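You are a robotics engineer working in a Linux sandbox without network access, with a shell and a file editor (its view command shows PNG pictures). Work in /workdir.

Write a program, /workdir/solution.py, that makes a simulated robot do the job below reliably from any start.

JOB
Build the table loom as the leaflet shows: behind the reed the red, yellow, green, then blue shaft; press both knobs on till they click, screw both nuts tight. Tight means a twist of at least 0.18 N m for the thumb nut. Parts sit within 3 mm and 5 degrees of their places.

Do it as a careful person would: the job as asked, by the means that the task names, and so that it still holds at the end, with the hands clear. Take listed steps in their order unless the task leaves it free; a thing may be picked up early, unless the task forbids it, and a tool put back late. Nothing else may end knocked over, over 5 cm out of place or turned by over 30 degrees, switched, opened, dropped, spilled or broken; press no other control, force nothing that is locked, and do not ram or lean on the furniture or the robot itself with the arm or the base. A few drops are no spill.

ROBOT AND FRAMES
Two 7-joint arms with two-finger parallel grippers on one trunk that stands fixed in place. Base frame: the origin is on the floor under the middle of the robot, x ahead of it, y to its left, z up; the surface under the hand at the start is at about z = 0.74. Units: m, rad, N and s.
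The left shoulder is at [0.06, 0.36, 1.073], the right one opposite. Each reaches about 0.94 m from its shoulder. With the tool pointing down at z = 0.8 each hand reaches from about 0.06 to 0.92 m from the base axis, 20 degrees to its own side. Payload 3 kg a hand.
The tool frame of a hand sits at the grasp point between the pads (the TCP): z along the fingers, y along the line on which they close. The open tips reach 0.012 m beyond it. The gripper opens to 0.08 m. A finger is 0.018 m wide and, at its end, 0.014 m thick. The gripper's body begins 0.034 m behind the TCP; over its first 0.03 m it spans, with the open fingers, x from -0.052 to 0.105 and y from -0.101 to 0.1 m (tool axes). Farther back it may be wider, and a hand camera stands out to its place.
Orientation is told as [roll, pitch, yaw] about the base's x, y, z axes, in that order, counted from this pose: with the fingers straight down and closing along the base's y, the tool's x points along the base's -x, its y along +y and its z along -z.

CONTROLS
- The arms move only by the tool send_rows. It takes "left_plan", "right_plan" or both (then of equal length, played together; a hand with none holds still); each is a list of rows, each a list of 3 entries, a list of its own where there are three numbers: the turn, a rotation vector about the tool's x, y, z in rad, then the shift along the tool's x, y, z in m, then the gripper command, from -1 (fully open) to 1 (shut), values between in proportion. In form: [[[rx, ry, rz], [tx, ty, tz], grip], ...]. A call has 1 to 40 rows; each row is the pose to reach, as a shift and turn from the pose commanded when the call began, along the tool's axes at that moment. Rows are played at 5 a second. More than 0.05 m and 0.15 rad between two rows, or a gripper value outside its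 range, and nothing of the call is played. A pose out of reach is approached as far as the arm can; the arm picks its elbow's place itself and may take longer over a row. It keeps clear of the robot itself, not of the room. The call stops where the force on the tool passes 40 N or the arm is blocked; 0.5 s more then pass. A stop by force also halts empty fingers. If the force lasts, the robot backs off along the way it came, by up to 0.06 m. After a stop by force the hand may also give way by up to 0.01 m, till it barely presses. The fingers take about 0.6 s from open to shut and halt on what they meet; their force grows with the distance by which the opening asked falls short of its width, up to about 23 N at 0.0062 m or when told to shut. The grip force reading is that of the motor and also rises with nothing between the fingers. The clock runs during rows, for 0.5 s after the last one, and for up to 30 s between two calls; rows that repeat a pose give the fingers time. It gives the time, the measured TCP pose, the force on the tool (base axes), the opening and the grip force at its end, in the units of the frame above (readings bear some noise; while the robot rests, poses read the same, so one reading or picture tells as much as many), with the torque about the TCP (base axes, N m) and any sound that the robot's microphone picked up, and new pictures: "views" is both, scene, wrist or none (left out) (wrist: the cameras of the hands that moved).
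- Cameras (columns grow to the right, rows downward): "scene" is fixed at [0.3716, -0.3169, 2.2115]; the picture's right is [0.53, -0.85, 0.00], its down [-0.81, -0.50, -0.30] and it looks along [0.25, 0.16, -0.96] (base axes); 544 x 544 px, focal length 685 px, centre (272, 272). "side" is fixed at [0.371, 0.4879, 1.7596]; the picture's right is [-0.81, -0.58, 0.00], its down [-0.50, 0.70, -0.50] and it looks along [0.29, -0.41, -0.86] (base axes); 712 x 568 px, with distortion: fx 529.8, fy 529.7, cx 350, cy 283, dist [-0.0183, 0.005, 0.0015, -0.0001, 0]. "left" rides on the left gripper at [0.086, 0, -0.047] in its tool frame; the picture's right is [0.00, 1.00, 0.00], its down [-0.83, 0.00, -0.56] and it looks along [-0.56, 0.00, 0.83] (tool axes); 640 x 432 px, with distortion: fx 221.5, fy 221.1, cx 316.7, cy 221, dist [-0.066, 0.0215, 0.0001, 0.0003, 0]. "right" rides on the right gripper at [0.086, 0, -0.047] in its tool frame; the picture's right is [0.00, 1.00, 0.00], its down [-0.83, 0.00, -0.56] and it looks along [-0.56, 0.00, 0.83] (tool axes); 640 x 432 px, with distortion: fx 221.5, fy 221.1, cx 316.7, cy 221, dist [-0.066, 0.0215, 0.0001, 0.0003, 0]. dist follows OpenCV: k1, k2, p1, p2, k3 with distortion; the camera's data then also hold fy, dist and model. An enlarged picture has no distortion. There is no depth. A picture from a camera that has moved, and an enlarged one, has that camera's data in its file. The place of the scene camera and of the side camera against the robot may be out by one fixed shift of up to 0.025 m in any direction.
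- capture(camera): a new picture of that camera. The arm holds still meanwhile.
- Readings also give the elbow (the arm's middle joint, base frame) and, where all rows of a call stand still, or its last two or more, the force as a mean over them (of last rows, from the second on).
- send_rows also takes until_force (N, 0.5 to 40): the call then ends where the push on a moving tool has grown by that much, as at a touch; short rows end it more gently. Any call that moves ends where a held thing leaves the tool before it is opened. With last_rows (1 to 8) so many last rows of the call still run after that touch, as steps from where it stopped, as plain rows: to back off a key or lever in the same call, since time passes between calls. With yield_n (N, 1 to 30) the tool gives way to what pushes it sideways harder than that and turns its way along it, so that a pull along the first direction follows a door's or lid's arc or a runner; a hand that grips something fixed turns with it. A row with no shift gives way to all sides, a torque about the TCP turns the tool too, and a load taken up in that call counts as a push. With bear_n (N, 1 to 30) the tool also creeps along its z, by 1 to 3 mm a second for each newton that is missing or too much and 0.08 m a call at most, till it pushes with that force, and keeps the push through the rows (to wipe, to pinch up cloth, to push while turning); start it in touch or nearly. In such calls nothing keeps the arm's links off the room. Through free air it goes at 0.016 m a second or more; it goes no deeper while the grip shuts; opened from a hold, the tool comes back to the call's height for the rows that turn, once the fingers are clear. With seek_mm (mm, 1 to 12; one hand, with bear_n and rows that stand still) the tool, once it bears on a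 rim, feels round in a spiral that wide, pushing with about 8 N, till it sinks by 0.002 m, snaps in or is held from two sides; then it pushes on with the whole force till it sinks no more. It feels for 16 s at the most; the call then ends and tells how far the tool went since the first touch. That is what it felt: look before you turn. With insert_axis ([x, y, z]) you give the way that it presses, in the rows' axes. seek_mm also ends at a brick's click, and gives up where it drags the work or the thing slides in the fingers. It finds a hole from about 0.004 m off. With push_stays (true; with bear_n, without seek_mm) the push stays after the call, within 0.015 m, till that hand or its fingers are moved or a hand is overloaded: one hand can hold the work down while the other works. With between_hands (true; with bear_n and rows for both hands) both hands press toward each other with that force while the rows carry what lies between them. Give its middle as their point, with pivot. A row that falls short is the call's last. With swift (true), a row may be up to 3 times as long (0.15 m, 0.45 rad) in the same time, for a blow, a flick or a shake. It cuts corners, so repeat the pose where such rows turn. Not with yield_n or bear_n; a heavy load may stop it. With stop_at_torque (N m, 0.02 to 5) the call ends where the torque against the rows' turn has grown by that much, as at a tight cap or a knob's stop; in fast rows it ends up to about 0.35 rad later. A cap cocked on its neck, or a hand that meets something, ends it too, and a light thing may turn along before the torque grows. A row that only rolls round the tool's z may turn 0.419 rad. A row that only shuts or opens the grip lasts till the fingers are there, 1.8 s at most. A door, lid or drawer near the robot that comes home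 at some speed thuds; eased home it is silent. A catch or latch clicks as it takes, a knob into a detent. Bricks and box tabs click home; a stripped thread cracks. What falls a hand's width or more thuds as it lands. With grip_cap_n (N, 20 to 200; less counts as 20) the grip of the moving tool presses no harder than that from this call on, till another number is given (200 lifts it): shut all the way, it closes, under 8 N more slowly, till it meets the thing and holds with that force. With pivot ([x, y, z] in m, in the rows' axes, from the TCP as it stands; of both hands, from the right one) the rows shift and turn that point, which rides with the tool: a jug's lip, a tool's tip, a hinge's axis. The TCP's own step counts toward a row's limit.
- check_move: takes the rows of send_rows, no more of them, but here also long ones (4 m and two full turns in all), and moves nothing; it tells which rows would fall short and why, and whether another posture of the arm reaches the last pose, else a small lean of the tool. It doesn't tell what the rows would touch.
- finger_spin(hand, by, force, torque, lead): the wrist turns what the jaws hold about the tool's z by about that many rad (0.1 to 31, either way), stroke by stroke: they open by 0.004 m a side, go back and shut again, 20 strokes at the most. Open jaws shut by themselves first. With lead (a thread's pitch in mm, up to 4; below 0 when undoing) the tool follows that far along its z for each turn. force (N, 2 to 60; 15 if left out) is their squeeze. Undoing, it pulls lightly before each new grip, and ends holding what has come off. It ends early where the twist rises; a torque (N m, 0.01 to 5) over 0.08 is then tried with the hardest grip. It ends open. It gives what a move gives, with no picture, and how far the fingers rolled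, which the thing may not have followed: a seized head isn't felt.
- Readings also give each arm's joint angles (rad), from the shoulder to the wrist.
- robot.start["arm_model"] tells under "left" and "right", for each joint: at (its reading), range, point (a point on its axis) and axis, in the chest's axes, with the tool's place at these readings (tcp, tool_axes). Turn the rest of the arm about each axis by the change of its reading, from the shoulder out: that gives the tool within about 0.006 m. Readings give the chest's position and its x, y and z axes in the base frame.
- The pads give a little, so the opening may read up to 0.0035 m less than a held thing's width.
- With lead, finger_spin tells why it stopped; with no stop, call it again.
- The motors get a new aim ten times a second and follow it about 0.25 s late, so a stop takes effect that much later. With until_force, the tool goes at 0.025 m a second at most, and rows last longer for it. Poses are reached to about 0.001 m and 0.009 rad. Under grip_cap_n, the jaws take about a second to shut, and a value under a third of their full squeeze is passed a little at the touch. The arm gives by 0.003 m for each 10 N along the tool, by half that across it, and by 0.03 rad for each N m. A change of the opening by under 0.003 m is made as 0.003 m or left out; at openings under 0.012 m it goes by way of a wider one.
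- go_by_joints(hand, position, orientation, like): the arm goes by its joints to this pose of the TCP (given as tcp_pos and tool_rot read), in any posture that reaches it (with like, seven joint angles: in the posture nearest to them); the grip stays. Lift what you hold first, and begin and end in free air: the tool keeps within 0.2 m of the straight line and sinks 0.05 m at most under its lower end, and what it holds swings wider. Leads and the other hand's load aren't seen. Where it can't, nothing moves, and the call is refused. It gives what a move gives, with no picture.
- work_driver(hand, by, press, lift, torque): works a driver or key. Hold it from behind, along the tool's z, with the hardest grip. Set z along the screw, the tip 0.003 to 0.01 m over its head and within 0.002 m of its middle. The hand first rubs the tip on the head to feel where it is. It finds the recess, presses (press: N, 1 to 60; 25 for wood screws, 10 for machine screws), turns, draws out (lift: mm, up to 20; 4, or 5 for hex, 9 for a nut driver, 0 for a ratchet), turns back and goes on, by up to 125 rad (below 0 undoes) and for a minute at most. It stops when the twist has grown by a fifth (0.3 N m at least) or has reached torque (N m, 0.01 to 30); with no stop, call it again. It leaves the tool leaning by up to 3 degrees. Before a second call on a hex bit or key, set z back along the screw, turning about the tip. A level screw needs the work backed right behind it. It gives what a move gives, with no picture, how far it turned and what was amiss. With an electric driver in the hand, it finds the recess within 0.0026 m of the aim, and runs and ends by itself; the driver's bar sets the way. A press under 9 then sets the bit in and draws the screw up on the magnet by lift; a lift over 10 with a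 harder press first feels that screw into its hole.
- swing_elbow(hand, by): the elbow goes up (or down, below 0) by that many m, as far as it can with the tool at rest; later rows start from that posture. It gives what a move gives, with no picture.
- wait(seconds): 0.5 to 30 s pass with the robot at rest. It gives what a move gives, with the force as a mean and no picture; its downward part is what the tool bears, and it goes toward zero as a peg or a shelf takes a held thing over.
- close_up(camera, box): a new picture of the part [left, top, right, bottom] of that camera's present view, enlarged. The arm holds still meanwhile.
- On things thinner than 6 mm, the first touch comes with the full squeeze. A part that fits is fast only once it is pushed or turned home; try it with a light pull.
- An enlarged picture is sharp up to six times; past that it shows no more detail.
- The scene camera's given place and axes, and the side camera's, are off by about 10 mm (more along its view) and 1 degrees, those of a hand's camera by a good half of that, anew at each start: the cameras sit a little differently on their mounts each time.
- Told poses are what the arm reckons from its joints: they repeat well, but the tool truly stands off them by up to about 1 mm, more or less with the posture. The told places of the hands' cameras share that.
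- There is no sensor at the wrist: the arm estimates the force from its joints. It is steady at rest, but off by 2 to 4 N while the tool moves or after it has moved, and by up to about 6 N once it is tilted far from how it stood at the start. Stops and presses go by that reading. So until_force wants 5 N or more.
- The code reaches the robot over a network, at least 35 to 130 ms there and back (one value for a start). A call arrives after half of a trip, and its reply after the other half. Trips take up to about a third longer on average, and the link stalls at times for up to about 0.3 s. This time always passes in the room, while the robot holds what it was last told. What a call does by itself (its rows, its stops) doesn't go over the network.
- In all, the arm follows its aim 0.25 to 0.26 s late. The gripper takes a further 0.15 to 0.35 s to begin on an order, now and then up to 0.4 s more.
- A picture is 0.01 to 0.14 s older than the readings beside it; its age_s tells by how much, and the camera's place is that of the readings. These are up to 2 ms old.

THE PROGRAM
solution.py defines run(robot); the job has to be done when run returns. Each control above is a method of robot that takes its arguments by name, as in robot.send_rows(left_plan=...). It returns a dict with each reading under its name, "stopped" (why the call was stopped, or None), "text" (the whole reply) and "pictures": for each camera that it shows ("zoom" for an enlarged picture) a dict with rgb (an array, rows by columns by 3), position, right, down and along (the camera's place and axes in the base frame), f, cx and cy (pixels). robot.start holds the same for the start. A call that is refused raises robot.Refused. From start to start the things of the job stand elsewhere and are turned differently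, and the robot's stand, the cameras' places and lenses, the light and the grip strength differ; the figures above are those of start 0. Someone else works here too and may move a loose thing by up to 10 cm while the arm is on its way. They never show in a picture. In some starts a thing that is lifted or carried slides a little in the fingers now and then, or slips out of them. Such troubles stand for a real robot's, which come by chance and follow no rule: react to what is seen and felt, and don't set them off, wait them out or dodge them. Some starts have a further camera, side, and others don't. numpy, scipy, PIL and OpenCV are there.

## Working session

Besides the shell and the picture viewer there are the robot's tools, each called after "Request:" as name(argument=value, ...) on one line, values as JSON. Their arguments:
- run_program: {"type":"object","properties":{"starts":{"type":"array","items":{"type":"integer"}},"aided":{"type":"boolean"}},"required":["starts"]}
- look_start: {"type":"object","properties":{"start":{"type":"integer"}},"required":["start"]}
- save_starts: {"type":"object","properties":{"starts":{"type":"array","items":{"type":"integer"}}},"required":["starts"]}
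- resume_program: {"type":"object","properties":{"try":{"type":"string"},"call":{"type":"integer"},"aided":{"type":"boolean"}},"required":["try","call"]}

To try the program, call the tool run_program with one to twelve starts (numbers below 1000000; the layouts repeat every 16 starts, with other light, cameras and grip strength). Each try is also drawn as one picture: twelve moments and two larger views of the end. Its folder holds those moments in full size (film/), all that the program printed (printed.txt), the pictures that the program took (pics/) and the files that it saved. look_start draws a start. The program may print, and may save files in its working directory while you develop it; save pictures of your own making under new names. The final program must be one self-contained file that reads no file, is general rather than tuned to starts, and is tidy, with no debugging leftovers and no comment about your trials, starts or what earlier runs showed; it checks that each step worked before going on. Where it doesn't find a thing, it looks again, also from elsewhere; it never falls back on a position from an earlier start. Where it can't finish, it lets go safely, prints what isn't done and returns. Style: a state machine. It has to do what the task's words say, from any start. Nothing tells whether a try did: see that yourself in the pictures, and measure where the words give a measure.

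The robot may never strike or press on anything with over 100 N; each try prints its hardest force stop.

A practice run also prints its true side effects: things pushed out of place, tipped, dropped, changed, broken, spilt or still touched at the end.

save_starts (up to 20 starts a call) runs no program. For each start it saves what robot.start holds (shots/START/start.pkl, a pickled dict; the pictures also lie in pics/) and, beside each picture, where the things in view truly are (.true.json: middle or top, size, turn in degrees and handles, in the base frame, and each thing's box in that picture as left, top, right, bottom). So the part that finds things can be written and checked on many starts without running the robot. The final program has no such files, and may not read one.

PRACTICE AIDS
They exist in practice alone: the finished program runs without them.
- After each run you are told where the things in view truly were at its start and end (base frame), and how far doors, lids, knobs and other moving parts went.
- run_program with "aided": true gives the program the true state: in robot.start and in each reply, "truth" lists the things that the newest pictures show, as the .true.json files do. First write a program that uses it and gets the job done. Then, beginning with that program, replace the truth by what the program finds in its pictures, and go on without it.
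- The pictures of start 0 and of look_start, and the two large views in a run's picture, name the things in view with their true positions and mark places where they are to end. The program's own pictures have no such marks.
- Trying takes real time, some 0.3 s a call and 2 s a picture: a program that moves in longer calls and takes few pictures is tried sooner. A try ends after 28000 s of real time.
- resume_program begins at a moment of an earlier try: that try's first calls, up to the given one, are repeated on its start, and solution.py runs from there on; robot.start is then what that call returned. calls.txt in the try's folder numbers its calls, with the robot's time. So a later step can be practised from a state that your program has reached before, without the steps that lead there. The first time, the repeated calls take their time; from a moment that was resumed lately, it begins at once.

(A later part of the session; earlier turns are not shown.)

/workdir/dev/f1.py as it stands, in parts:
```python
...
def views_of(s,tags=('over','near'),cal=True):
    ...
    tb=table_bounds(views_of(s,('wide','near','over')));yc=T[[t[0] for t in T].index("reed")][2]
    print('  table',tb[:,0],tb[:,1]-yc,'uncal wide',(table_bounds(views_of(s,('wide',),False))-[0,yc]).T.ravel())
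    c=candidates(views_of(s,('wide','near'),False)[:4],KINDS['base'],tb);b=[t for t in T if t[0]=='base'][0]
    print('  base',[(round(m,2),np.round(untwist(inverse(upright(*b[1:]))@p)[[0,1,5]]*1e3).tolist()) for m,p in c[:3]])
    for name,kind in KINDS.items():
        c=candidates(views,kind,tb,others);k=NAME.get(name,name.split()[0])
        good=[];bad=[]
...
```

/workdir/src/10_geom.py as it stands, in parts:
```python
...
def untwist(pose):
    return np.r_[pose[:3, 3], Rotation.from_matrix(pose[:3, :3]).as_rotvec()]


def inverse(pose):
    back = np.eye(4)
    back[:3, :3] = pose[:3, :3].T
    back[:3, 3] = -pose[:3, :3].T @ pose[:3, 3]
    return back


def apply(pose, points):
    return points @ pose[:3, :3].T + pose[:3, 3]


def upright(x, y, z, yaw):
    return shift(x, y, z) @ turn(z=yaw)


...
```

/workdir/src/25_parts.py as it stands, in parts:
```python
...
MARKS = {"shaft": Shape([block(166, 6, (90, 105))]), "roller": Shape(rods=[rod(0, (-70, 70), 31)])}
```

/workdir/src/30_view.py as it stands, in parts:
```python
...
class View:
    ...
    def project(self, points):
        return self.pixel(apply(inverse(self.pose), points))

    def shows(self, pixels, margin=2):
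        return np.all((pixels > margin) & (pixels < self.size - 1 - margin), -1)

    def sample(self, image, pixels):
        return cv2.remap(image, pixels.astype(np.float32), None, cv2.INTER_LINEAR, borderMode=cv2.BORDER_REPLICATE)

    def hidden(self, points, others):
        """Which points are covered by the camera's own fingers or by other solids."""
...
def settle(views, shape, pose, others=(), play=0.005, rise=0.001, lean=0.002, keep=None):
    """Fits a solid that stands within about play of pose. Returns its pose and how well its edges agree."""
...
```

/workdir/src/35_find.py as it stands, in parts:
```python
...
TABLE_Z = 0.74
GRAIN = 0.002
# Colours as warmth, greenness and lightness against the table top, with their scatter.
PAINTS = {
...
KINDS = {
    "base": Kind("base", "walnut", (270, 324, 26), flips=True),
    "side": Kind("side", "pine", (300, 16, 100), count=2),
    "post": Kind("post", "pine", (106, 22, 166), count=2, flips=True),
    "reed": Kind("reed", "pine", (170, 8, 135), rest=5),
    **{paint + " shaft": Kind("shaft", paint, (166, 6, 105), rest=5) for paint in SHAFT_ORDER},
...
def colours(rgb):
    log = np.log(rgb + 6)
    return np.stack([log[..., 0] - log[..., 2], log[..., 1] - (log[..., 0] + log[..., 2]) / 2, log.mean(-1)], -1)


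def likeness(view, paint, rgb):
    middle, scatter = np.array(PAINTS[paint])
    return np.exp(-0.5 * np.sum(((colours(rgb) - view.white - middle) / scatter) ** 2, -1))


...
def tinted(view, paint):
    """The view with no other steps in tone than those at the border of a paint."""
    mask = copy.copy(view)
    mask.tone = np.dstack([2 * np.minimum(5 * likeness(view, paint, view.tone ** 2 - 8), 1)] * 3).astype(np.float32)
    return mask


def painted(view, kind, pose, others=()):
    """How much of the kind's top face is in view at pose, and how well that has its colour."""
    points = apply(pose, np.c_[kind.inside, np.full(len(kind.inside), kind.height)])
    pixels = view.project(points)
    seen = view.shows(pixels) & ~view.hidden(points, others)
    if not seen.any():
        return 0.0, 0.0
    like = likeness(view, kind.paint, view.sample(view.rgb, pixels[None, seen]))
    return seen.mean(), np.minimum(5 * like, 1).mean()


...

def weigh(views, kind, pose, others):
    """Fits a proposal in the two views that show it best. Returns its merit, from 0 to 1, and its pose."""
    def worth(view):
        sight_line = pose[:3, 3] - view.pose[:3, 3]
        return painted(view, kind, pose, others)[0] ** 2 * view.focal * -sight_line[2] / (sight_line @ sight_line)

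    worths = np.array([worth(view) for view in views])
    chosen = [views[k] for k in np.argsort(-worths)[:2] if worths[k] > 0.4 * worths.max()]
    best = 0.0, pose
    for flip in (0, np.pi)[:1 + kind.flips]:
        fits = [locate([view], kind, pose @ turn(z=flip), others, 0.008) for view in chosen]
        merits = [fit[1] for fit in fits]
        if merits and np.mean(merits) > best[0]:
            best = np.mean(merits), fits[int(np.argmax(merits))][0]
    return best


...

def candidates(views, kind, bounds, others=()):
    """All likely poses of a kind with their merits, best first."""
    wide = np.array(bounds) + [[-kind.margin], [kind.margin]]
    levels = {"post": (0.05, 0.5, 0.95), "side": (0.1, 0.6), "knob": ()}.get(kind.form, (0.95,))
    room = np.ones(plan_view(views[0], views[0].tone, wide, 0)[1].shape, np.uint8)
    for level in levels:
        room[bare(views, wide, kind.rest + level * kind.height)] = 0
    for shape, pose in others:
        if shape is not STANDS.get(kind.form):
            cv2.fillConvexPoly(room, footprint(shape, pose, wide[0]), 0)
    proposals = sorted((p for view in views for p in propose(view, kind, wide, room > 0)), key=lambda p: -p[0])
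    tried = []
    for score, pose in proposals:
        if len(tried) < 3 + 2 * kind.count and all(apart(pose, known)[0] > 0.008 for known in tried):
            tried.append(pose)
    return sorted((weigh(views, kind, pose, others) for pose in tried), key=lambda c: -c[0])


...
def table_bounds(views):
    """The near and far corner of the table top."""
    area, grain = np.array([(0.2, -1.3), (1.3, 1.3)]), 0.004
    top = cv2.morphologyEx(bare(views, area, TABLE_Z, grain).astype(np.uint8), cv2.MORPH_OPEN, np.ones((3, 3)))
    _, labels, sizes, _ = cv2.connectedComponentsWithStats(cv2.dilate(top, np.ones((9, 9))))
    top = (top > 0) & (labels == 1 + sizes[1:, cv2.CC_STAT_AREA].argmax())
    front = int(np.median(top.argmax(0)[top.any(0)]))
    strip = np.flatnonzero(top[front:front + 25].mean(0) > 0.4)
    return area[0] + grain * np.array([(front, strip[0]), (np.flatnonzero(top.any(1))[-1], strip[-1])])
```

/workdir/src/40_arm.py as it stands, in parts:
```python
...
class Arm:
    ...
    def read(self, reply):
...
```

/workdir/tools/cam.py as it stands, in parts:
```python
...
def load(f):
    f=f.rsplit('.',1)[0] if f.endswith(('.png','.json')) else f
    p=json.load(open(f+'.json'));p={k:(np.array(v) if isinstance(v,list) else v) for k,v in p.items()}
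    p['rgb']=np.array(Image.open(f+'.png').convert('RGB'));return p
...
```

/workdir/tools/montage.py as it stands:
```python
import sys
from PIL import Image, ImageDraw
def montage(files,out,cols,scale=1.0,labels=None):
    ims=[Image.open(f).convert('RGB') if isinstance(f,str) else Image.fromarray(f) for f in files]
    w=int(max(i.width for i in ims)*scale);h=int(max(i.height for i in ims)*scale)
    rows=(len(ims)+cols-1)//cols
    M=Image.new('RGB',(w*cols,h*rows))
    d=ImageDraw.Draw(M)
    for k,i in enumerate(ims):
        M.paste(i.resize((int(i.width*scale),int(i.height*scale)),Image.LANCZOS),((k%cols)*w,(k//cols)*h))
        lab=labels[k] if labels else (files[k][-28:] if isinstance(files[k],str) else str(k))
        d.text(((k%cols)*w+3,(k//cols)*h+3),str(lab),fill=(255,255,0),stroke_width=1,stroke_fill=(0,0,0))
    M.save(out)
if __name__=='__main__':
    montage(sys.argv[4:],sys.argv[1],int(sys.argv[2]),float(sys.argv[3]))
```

View /workdir/tmp/a.png

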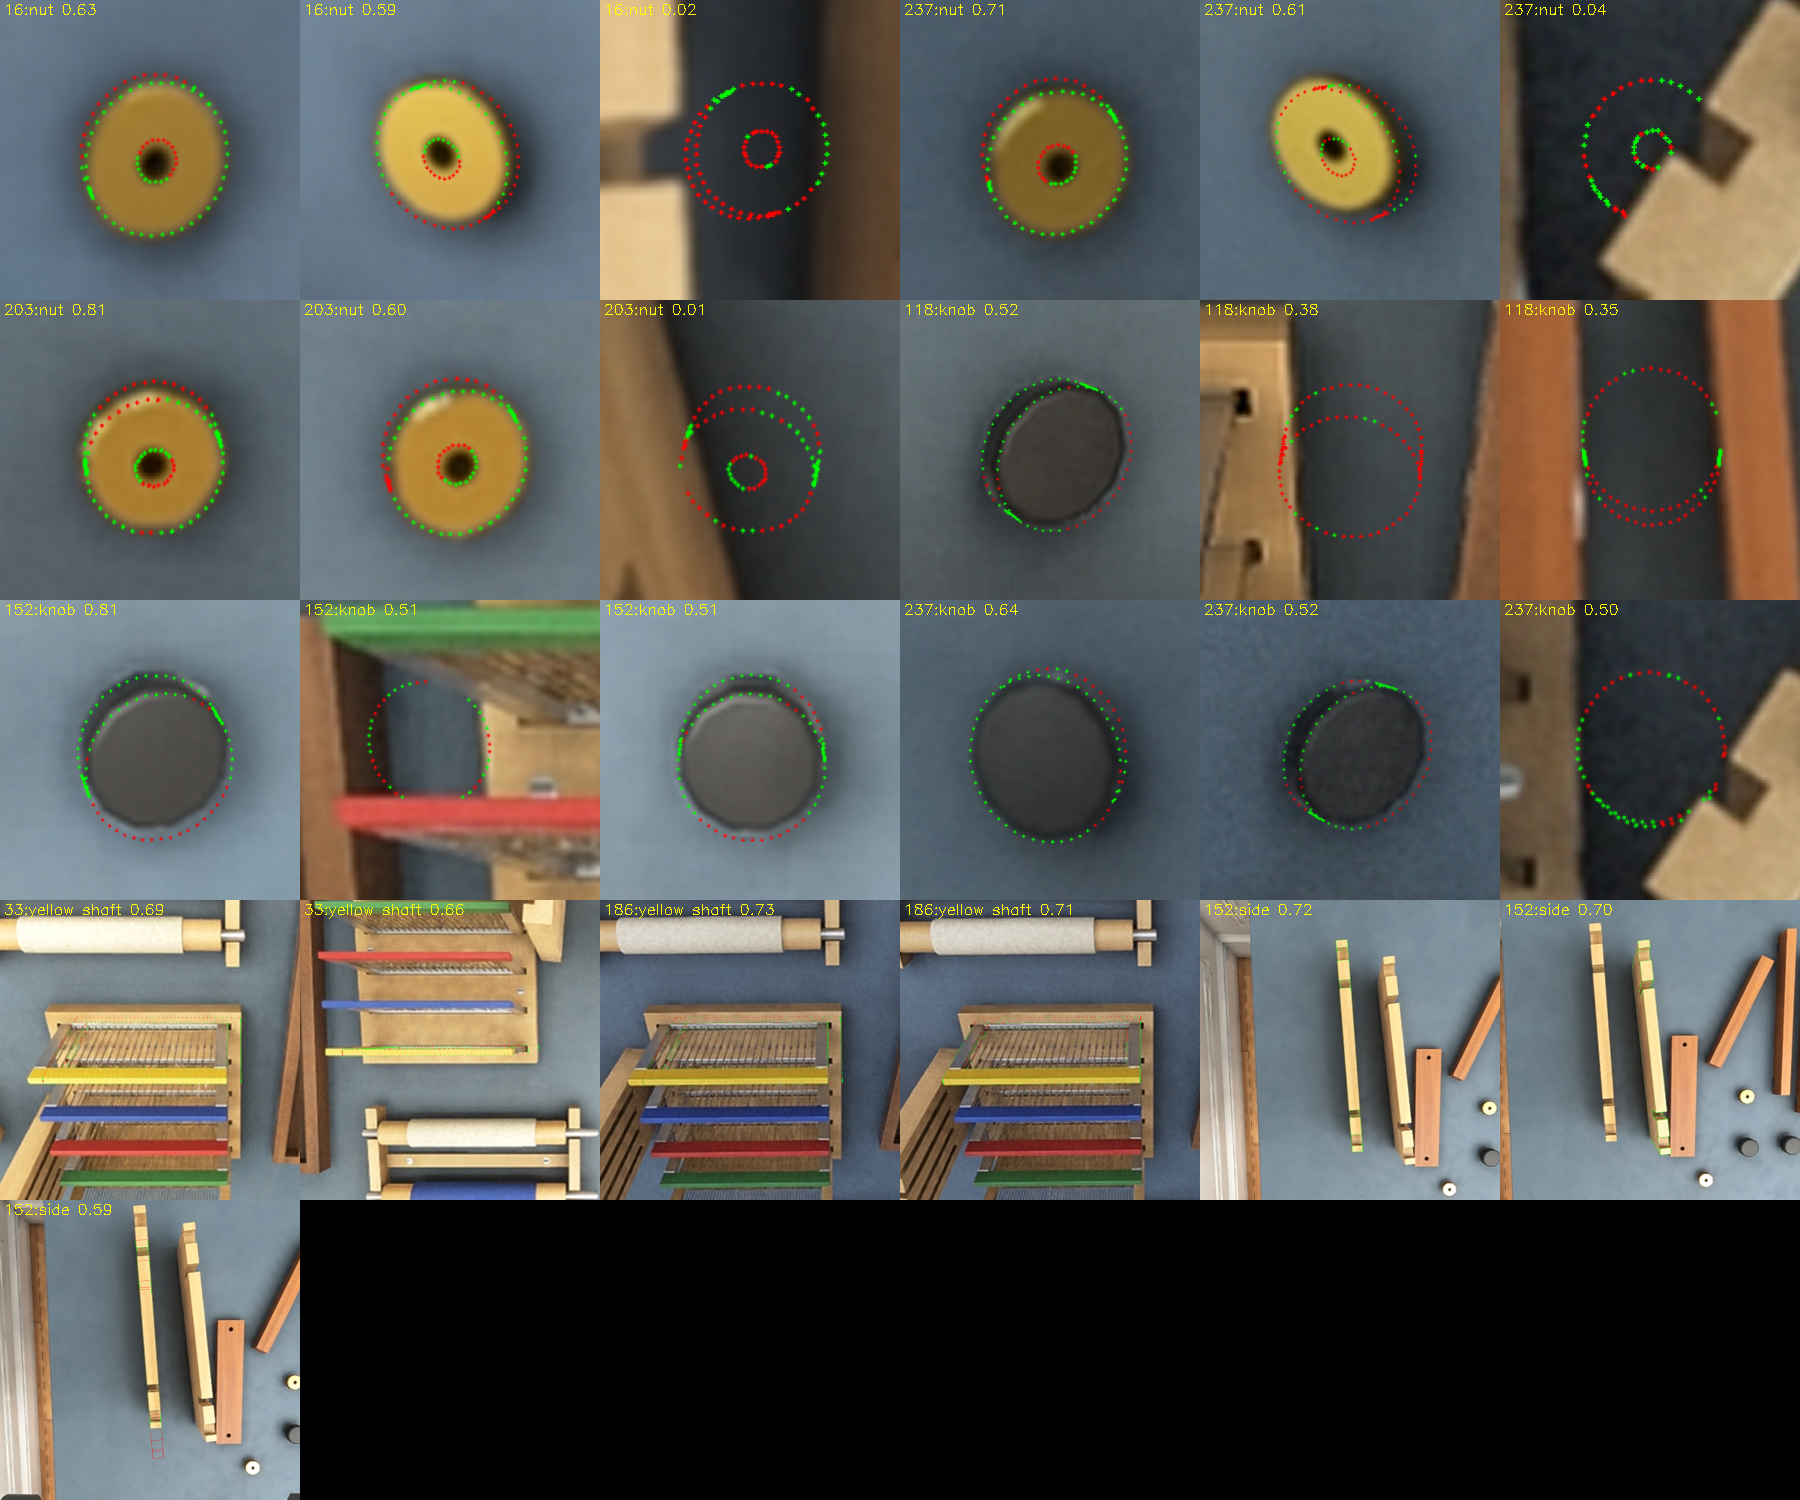

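```bash
cd /workdir; python - <<'EOF'
p='/workdir/src/35_find.py'
s=open(p).read()
old=s[s.index('def painted('):s.index('def weigh(')]
new='''def spots(view, kind, pose, flat, others):
    """The colours that a view shows at points on the level of a part's top face; covered ones are left out."""
    points = apply(pose, np.c_[flat, np.full(len(flat), kind.height)])
    pixels = view.project(points)
    seen = view.shows(pixels) & ~view.hidden(points, others)
    return view.sample(view.rgb, pixels[None])[0, seen]


def painted(view, kind, pose, others=()):
    """How much of a part's top face is in view at pose, and how well that has its colour and ends where it should."""
    inside = spots(view, kind, pose, kind.inside, others)
    if not len(inside):
        return 0.0, 0.0
    match = np.minimum(5 * likeness(view, kind.paint, inside), 1).mean()
    if kind.round or kind.form in MARKS:
        beyond = spots(view, kind, pose, kind.beyond, list(others) + [(MARKS.get(kind.form, kind.shape), pose)])
        contrast = np.linalg.norm(colours(beyond) - np.median(colours(inside), 0), axis=1)
        match *= (np.minimum(contrast / 0.3, 1) ** 2).mean() if len(beyond) else 0.5
    return len(inside) / len(kind.inside), match


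def locate(views, kind, pose, others=(), play=0.005, **freedom):
    """Fits a part, by its coloured piece first if it has one. Returns its pose and a merit from 0 to 1."""
    shares = []
    if kind.form in MARKS:
        pose, agreed = settle([tinted(view, kind.paint) for view in views], MARKS[kind.form], pose, others, play)
        play, shares = min(play, 0.002), [agreed]
    pose, agreed = settle(views, kind.shape, pose, others, play, **freedom)
    return pose, np.mean(shares + [agreed]) * max(painted(view, kind, pose, others) for view in views)[1]


'''
s=s.replace(old,new)
s=s.replace("def weigh(views, kind, pose, others):","def weigh(views, kind, pose, others, **freedom):").replace("others, 0.008) for view in chosen]","others, 0.008, **freedom) for view in chosen]")
s=s.replace("def candidates(views, kind, bounds, others=()):","def candidates(views, kind, bounds, others=(), **freedom):").replace("weigh(views, kind, pose, others) for pose in tried","weigh(views, kind, pose, others, **freedom) for pose in tried")
s=s.replace("area, grain = np.array([(0.2, -1.3), (1.3, 1.3)]), 0.004","area, grain = np.array([(0.2, -1.3), (FARTHEST, 1.3)]), 0.004")
s=s.replace('"""The near and far corner of the table top."""','"""The near and far corner of the table top, as far as the hands can work on it."""')
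s=s.replace("GRAIN = 0.002\n","FARTHEST = 1.0\nGRAIN = 0.002\n")
open(p,'w').write(s)
p='/workdir/dev/f1.py'
s=open(p).read()
old=s[s.index("    print('  table'"):s.index("    for name,kind in KINDS")]
new='''    b=[t for t in T if t[0]=='base'][0]
    def show(c): return [(round(float(m),2),np.round(untwist(inverse(upright(*b[1:]))@p)[[0,1,5]]*1e3).tolist()) for m,p in c[:2]]
    print('  base',show(candidates(views_of(s,('wide','near'),False)[:4],KINDS['base'],tb,rise=0.01,lean=0.02)),[show(candidates([v],KINDS['base'],tb,rise=0.01,lean=0.02)) for v in views_of(s,('cal',),False)[3::4]])
'''
s=s.replace(old,new)
open(p,'w').write(s)
EOF
export OMP_NUM_THREADS=1; (python dev/f1.py 0 1 2 3 4 5 6 7 > tmp/o1 2>&1 &) ; python dev/f1.py 8 9 10 11 12 13 14 15 > tmp/o2 2>&1; sleep 10; cat tmp/o1 tmp/o2
```

```text
  base [(0.78, [8.0, -5.0, 12.0]), (0.53, [2.0, -6.0, 6.0])] [[(0.81, [-5.0, 3.0, 11.0]), (0.2, [35.0, 35.0, -1546.0])], [(0.78, [0.0, 2.0, 3.0]), (0.57, [-0.0, 15.0, -3139.0])]]
16 31s base 76/51 side 83,81/38 post 85,79/32 reed 66/29 red 62/30 yellow 74/21 green 71/16 blue 69/0 cloth 62/12 warp 75/26 beam 92,55/30 top 98/17 cap 94/39 knob 71,67/28 nut 63,59/1
  base [(0.57, [6.0, -9.0, -14.0]), (0.54, [-9.0, -1.0, 0.0])] [[(0.84, [6.0, -5.0, -10.0]), (0.34, [-12.0, -4.0, -13.0])], [(0.27, [-44.0, -20.0, 1560.0]), (0.27, [-43.0, 44.0, 1553.0])]]
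33 29s base 75/53 side 82,73/57 post 82,82/48 reed 69/16 red 79/22 yellow 70/22 green 74/0 blue 73/14 cloth 76/11 warp 37/3 beam 76,67/22 top 92/0 cap 100/0 knob 57,36/28 nut 65,53/0
  base [(0.88, [6.0, -10.0, 2.0]), (0.67, [6.0, -10.0, 1.0])] [[(0.86, [2.0, 2.0, 9.0]), (0.31, [-17.0, 2.0, 8.0])], [(0.26, [-47.0, 43.0, -1571.0]), (0.19, [33.0, 43.0, -1592.0])]]
50 30s base 82/46 side 81,68/52 post 87,82/26 reed 70/43 red 75/19 yellow 76/29 green 77/14 blue 74/14 cloth 68/17 warp 81/16 beam 82,80/17 top 99/0 cap 91/22 knob 73,54/39 nut 66,63/0
  base [(0.88, [-3.0, -9.0, 6.0]), (0.57, [-3.0, 2.0, -3137.0])] [[(0.77, [-9.0, -4.0, 16.0]), (0.4, [-8.0, -1.0, -3115.0])], [(0.83, [4.0, 7.0, 7.0]), (0.61, [4.0, 35.0, -3134.0])]]
67 29s base 85/57 side 87,74/36 post 91,83/36 reed 70/33 red 74/18 yellow 75/28 green 74/17 blue 75/23 cloth 74/9 warp 81/5 beam 77,56/32 top 89/0 cap 76/28 knob 69,67/49 nut 65,63/1
  base [(0.66, [6.0, 2.0, -11.0]), (0.62, [6.0, 2.0, -11.0])] [[(0.77, [1.0, 1.0, -10.0]), (0.5, [1.0, 50.0, 3131.0])], [(0.53, [-6.0, 2.0, -12.0]), (0.43, [-6.0, 30.0, 3130.0])]]
84 33s base 84/58 side 68,67/44 post 88,83/23 reed 65/35 red 74/20 yellow 77/20 green 76/15 blue 75/14 cloth 77/10 warp 82/18 beam 84,76/22 top 94/23 cap 87/21 knob 63,62/30 nut 63,62/1
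  base [(0.78, [1.0, -1.0, 17.0]), (0.43, [1.0, 8.0, 14.0])] [[(0.81, [4.0, 1.0, 5.0]), (0.25, [40.0, 36.0, -1524.0])], [(0.82, [-2.0, 0.0, 16.0]), (0.48, [1.0, 3.0, -3123.0])]]
101 33s base 79/39 side 72,70/42 post 84,81/23 reed 67/45 red 75/18 yellow 75/22 green 77/0 blue 71/11 cloth 70/10 warp 81/6 beam 76,75/22 top 98/20 cap 90/27 knob 47,42/31 nut 76,64/5
  base [(0.84, [3.0, -2.0, -4.0]), (0.64, [3.0, 10.0, 3139.0])] [[(0.82, [3.0, -6.0, 6.0]), (0.35, [-18.0, -7.0, 7.0])], [(0.84, [-2.0, 4.0, -5.0]), (0.58, [-2.0, 16.0, 3136.0])]]
118 31s base 82/54 side 79,68/36 post 84,72/46 reed 69/21 red 75/24 yellow 77/40 green 71/0 blue 81/13 cloth 75/13 warp 85/8 beam 91,77/27 top 92/13 cap 97/40 knob 51,33/27 nut 73,69/20
  base [(0.8, [-7.0, 9.0, 2.0]), (0.8, [-7.0, 9.0, 2.0])] [[(0.59, [-1.0, -6.0, 15.0]), (0.33, [-17.0, -6.0, 9.0])], [(0.55, [5.0, -5.0, 1.0]), (0.22, [-26.0, 16.0, -1577.0])]]
135 30s base 77/53 side 71,68/30 post 83,81/22 reed 67/26 red 73/3 yellow 77/29 green 70/14 blue 70/8 cloth 71/8 warp 84/32 beam 92,65/46 top 89/0 cap 90/42 knob 64,63/34 nut 69,60/0
  base [(0.8, [1.0, -5.0, 5.0]), (0.8, [1.0, -5.0, 5.0])] [[(0.79, [1.0, 3.0, 7.0]), (0.31, [-18.0, 2.0, 7.0])], [(0.57, [-3.0, -1.0, 1.0]), (0.36, [-25.0, -1.0, 5.0])]]
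152 31s base 76/52 side 72,70/59 post 81,81/26 reed 75/42 red 78/23 yellow 77/26 green 72/2 blue 77/10 cloth 74/11 warp 59/11 beam 90,70/30 top 78/19 cap 90/25 knob 78,47/43 nut 62,57/2
  base [(0.85, [9.0, 11.0, 5.0]), (0.62, [9.0, 4.0, 3.0])] [[(0.27, [2.0, 7.0, -28.0]), (0.21, [20.0, 36.0, -1582.0])], [(0.86, [-9.0, -8.0, 9.0]), (0.44, [-9.0, -1.0, 9.0])]]
169 30s base 84/35 side 78,74/38 post 77,75/31 reed 73/31 red 73/20 yellow 79/22 green 73/16 blue 81/11 cloth 68/7 warp 76/15 beam 82,71/26 top 93/39 cap 93/26 knob 60,56/22 nut 69,55/1
  base [(0.55, [-0.0, 0.0, 8.0]), (0.53, [-0.0, 0.0, 8.0])] [[(0.23, [44.0, -26.0, 1572.0]), (0.23, [44.0, 7.0, 1575.0])], [(0.84, [0.0, 0.0, 11.0]), (0.59, [0.0, 28.0, -3131.0])]]
186 30s base 80/40 side 77,73/0 post 89,82/29 reed 71/39 red 79/18 yellow 73/34 green 78/2 blue 83/0 cloth 76/12 warp 76/11 beam 73,65/23 top 87/0 cap 81/32 knob 68,57/20 nut 59,56/0
  base [(0.3, [7.0, 7.0, 1585.0]), (0.28, [-27.0, 6.0, 1574.0])] [[(0.52, [13.0, 3.0, 3.0]), (0.24, [-49.0, -20.0, -1568.0])], [(0.22, [32.0, 20.0, 1584.0]), (0.19, [8.0, 20.0, 1598.0])]]
203 31s base 81/51 side 76,75/44 post 80,70/25 reed 67/21 red 74/24 yellow 78/14 !!green /71 blue 80/0 cloth 56/11 warp 70/6 beam 93,65/20 top 90/0 cap 83/76 knob 72,60/38 nut 81,60/36
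  base [(0.46, [1.0, 4.0, -5.0]), (0.45, [-10.0, -6.0, -9.0])] [[(0.83, [2.0, 4.0, -1.0]), (0.34, [-16.0, 5.0, -5.0])], [(0.52, [-3.0, -2.0, -2.0]), (0.23, [-34.0, 19.0, 1579.0])]]
220 33s base 81/40 side 72,67/36 post 87,84/45 reed 75/23 red 76/17 yellow 81/0 green 76/0 blue 80/30 cloth 72/12 warp 76/8 beam 78,76/20 top 95/18 cap 88/28 knob 66,63/48 nut 79,66/0
  base [(0.84, [1.0, 1.0, -1.0]), (0.59, [-2.0, 29.0, -3133.0])] [[(0.82, [-3.0, -1.0, -0.0]), (0.56, [-3.0, 11.0, 3141.0])], [(0.84, [-1.0, -6.0, 10.0]), (0.33, [-41.0, 30.0, 1580.0])]]
237 34s base 82/55 side 74,68/45 post 87,82/52 reed 75/35 red 76/22 yellow 76/31 green 77/23 blue 81/24 cloth 72/12 warp 83/11 beam 88,51/25 top 93/0 cap 91/30 knob 62,51/35 nut 71,61/2
  base [(0.83, [-5.0, 1.0, -16.0]), (0.63, [2.0, 0.0, -11.0])] [[(0.84, [0.0, -2.0, -7.0]), (0.46, [0.0, 7.0, -7.0])], [(0.84, [5.0, 1.0, -16.0]), (0.62, [5.0, 13.0, -16.0])]]
254 33s base 84/57 side 76,73/51 post 83,77/51 reed 70/22 red 79/24 yellow 82/30 green 77/19 blue 80/27 cloth 73/10 warp 77/6 beam 79,68/21 top 95/46 cap 57/38 knob 81,60/39 nut 76,54/0
  base [(0.79, [-3.0, 10.0, 6.0]), (0.43, [-1.0, 15.0, 4.0])] [[(0.83, [-0.0, -7.0, 2.0]), (0.57, [-0.0, 5.0, -3140.0])], [(0.57, [-1.0, -6.0, 8.0]), (0.21, [-31.0, 14.0, -1569.0])]]
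271 31s base 79/52 side 64,64/47 post 84,81/21 reed 71/23 red 70/19 yellow 73/25 green 67/17 blue 69/0 cloth 65/10 warp 72/3 beam 81,71/31 top 87/2 cap 99/44 knob 74,68/36 nut 81,54/2
```

```bash
cd /workdir; python tools/montage.py tmp/m1.png 5 0.55 $(ls runs/006_start4/pics/*_zoom.png) runs/007_start4/pics/0{57,60,78,80,83,85,93}_zoom.png
```

```text
(no output)
```

View /workdir/tmp/m1.png

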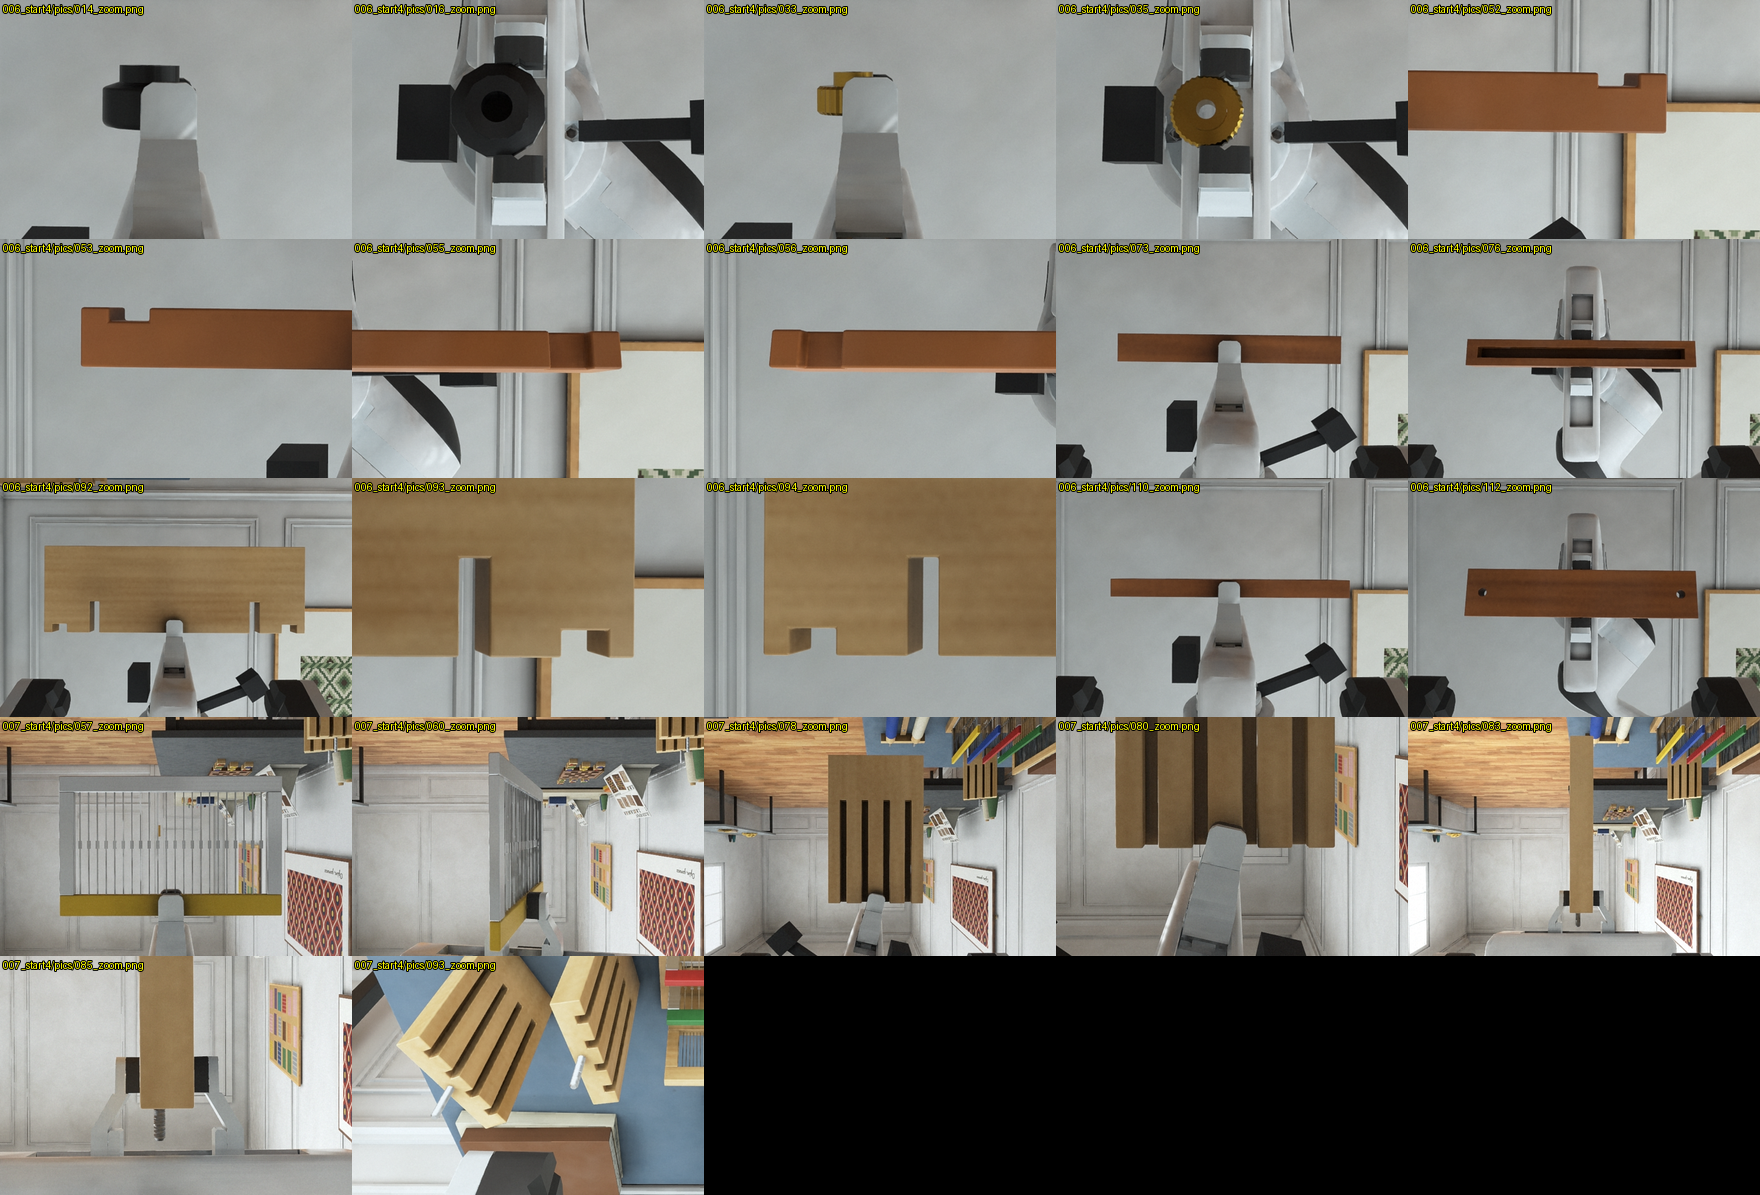

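```bash
cd /workdir; python - <<'EOF'
from PIL import Image
import numpy as np,json
t=[]
for n,box,g in (('014',(160,100,400,260),0.5),('016',(150,100,390,300),0.5),('033',(160,100,400,260),0.8),('035',(150,100,390,300),0.8)):
    im=Image.open(f'runs/006_start4/pics/{n}_zoom.png').crop((box[0],box[1],box[0]+240,box[1]+200)).resize((720,600),Image.BICUBIC)
    t.append((255*(np.array(im)/255.)**g).astype('uint8'))
    j=json.load(open(f'runs/006_start4/pics/{n}_zoom.json'));print(n,j['f'],j['position'])
Image.fromarray(np.vstack([np.hstack(t[:2]),np.hstack(t[2:])])).save('tmp/a.png')
EOF
```

```text
014 1319.0 [0.55, -0.1203, 1.0806]
016 1319.0 [0.55, -0.1203, 1.0806]
033 1320.1 [0.5498, -0.1205, 1.0806]
035 1319.0 [0.5497, -0.1206, 1.0807]
```

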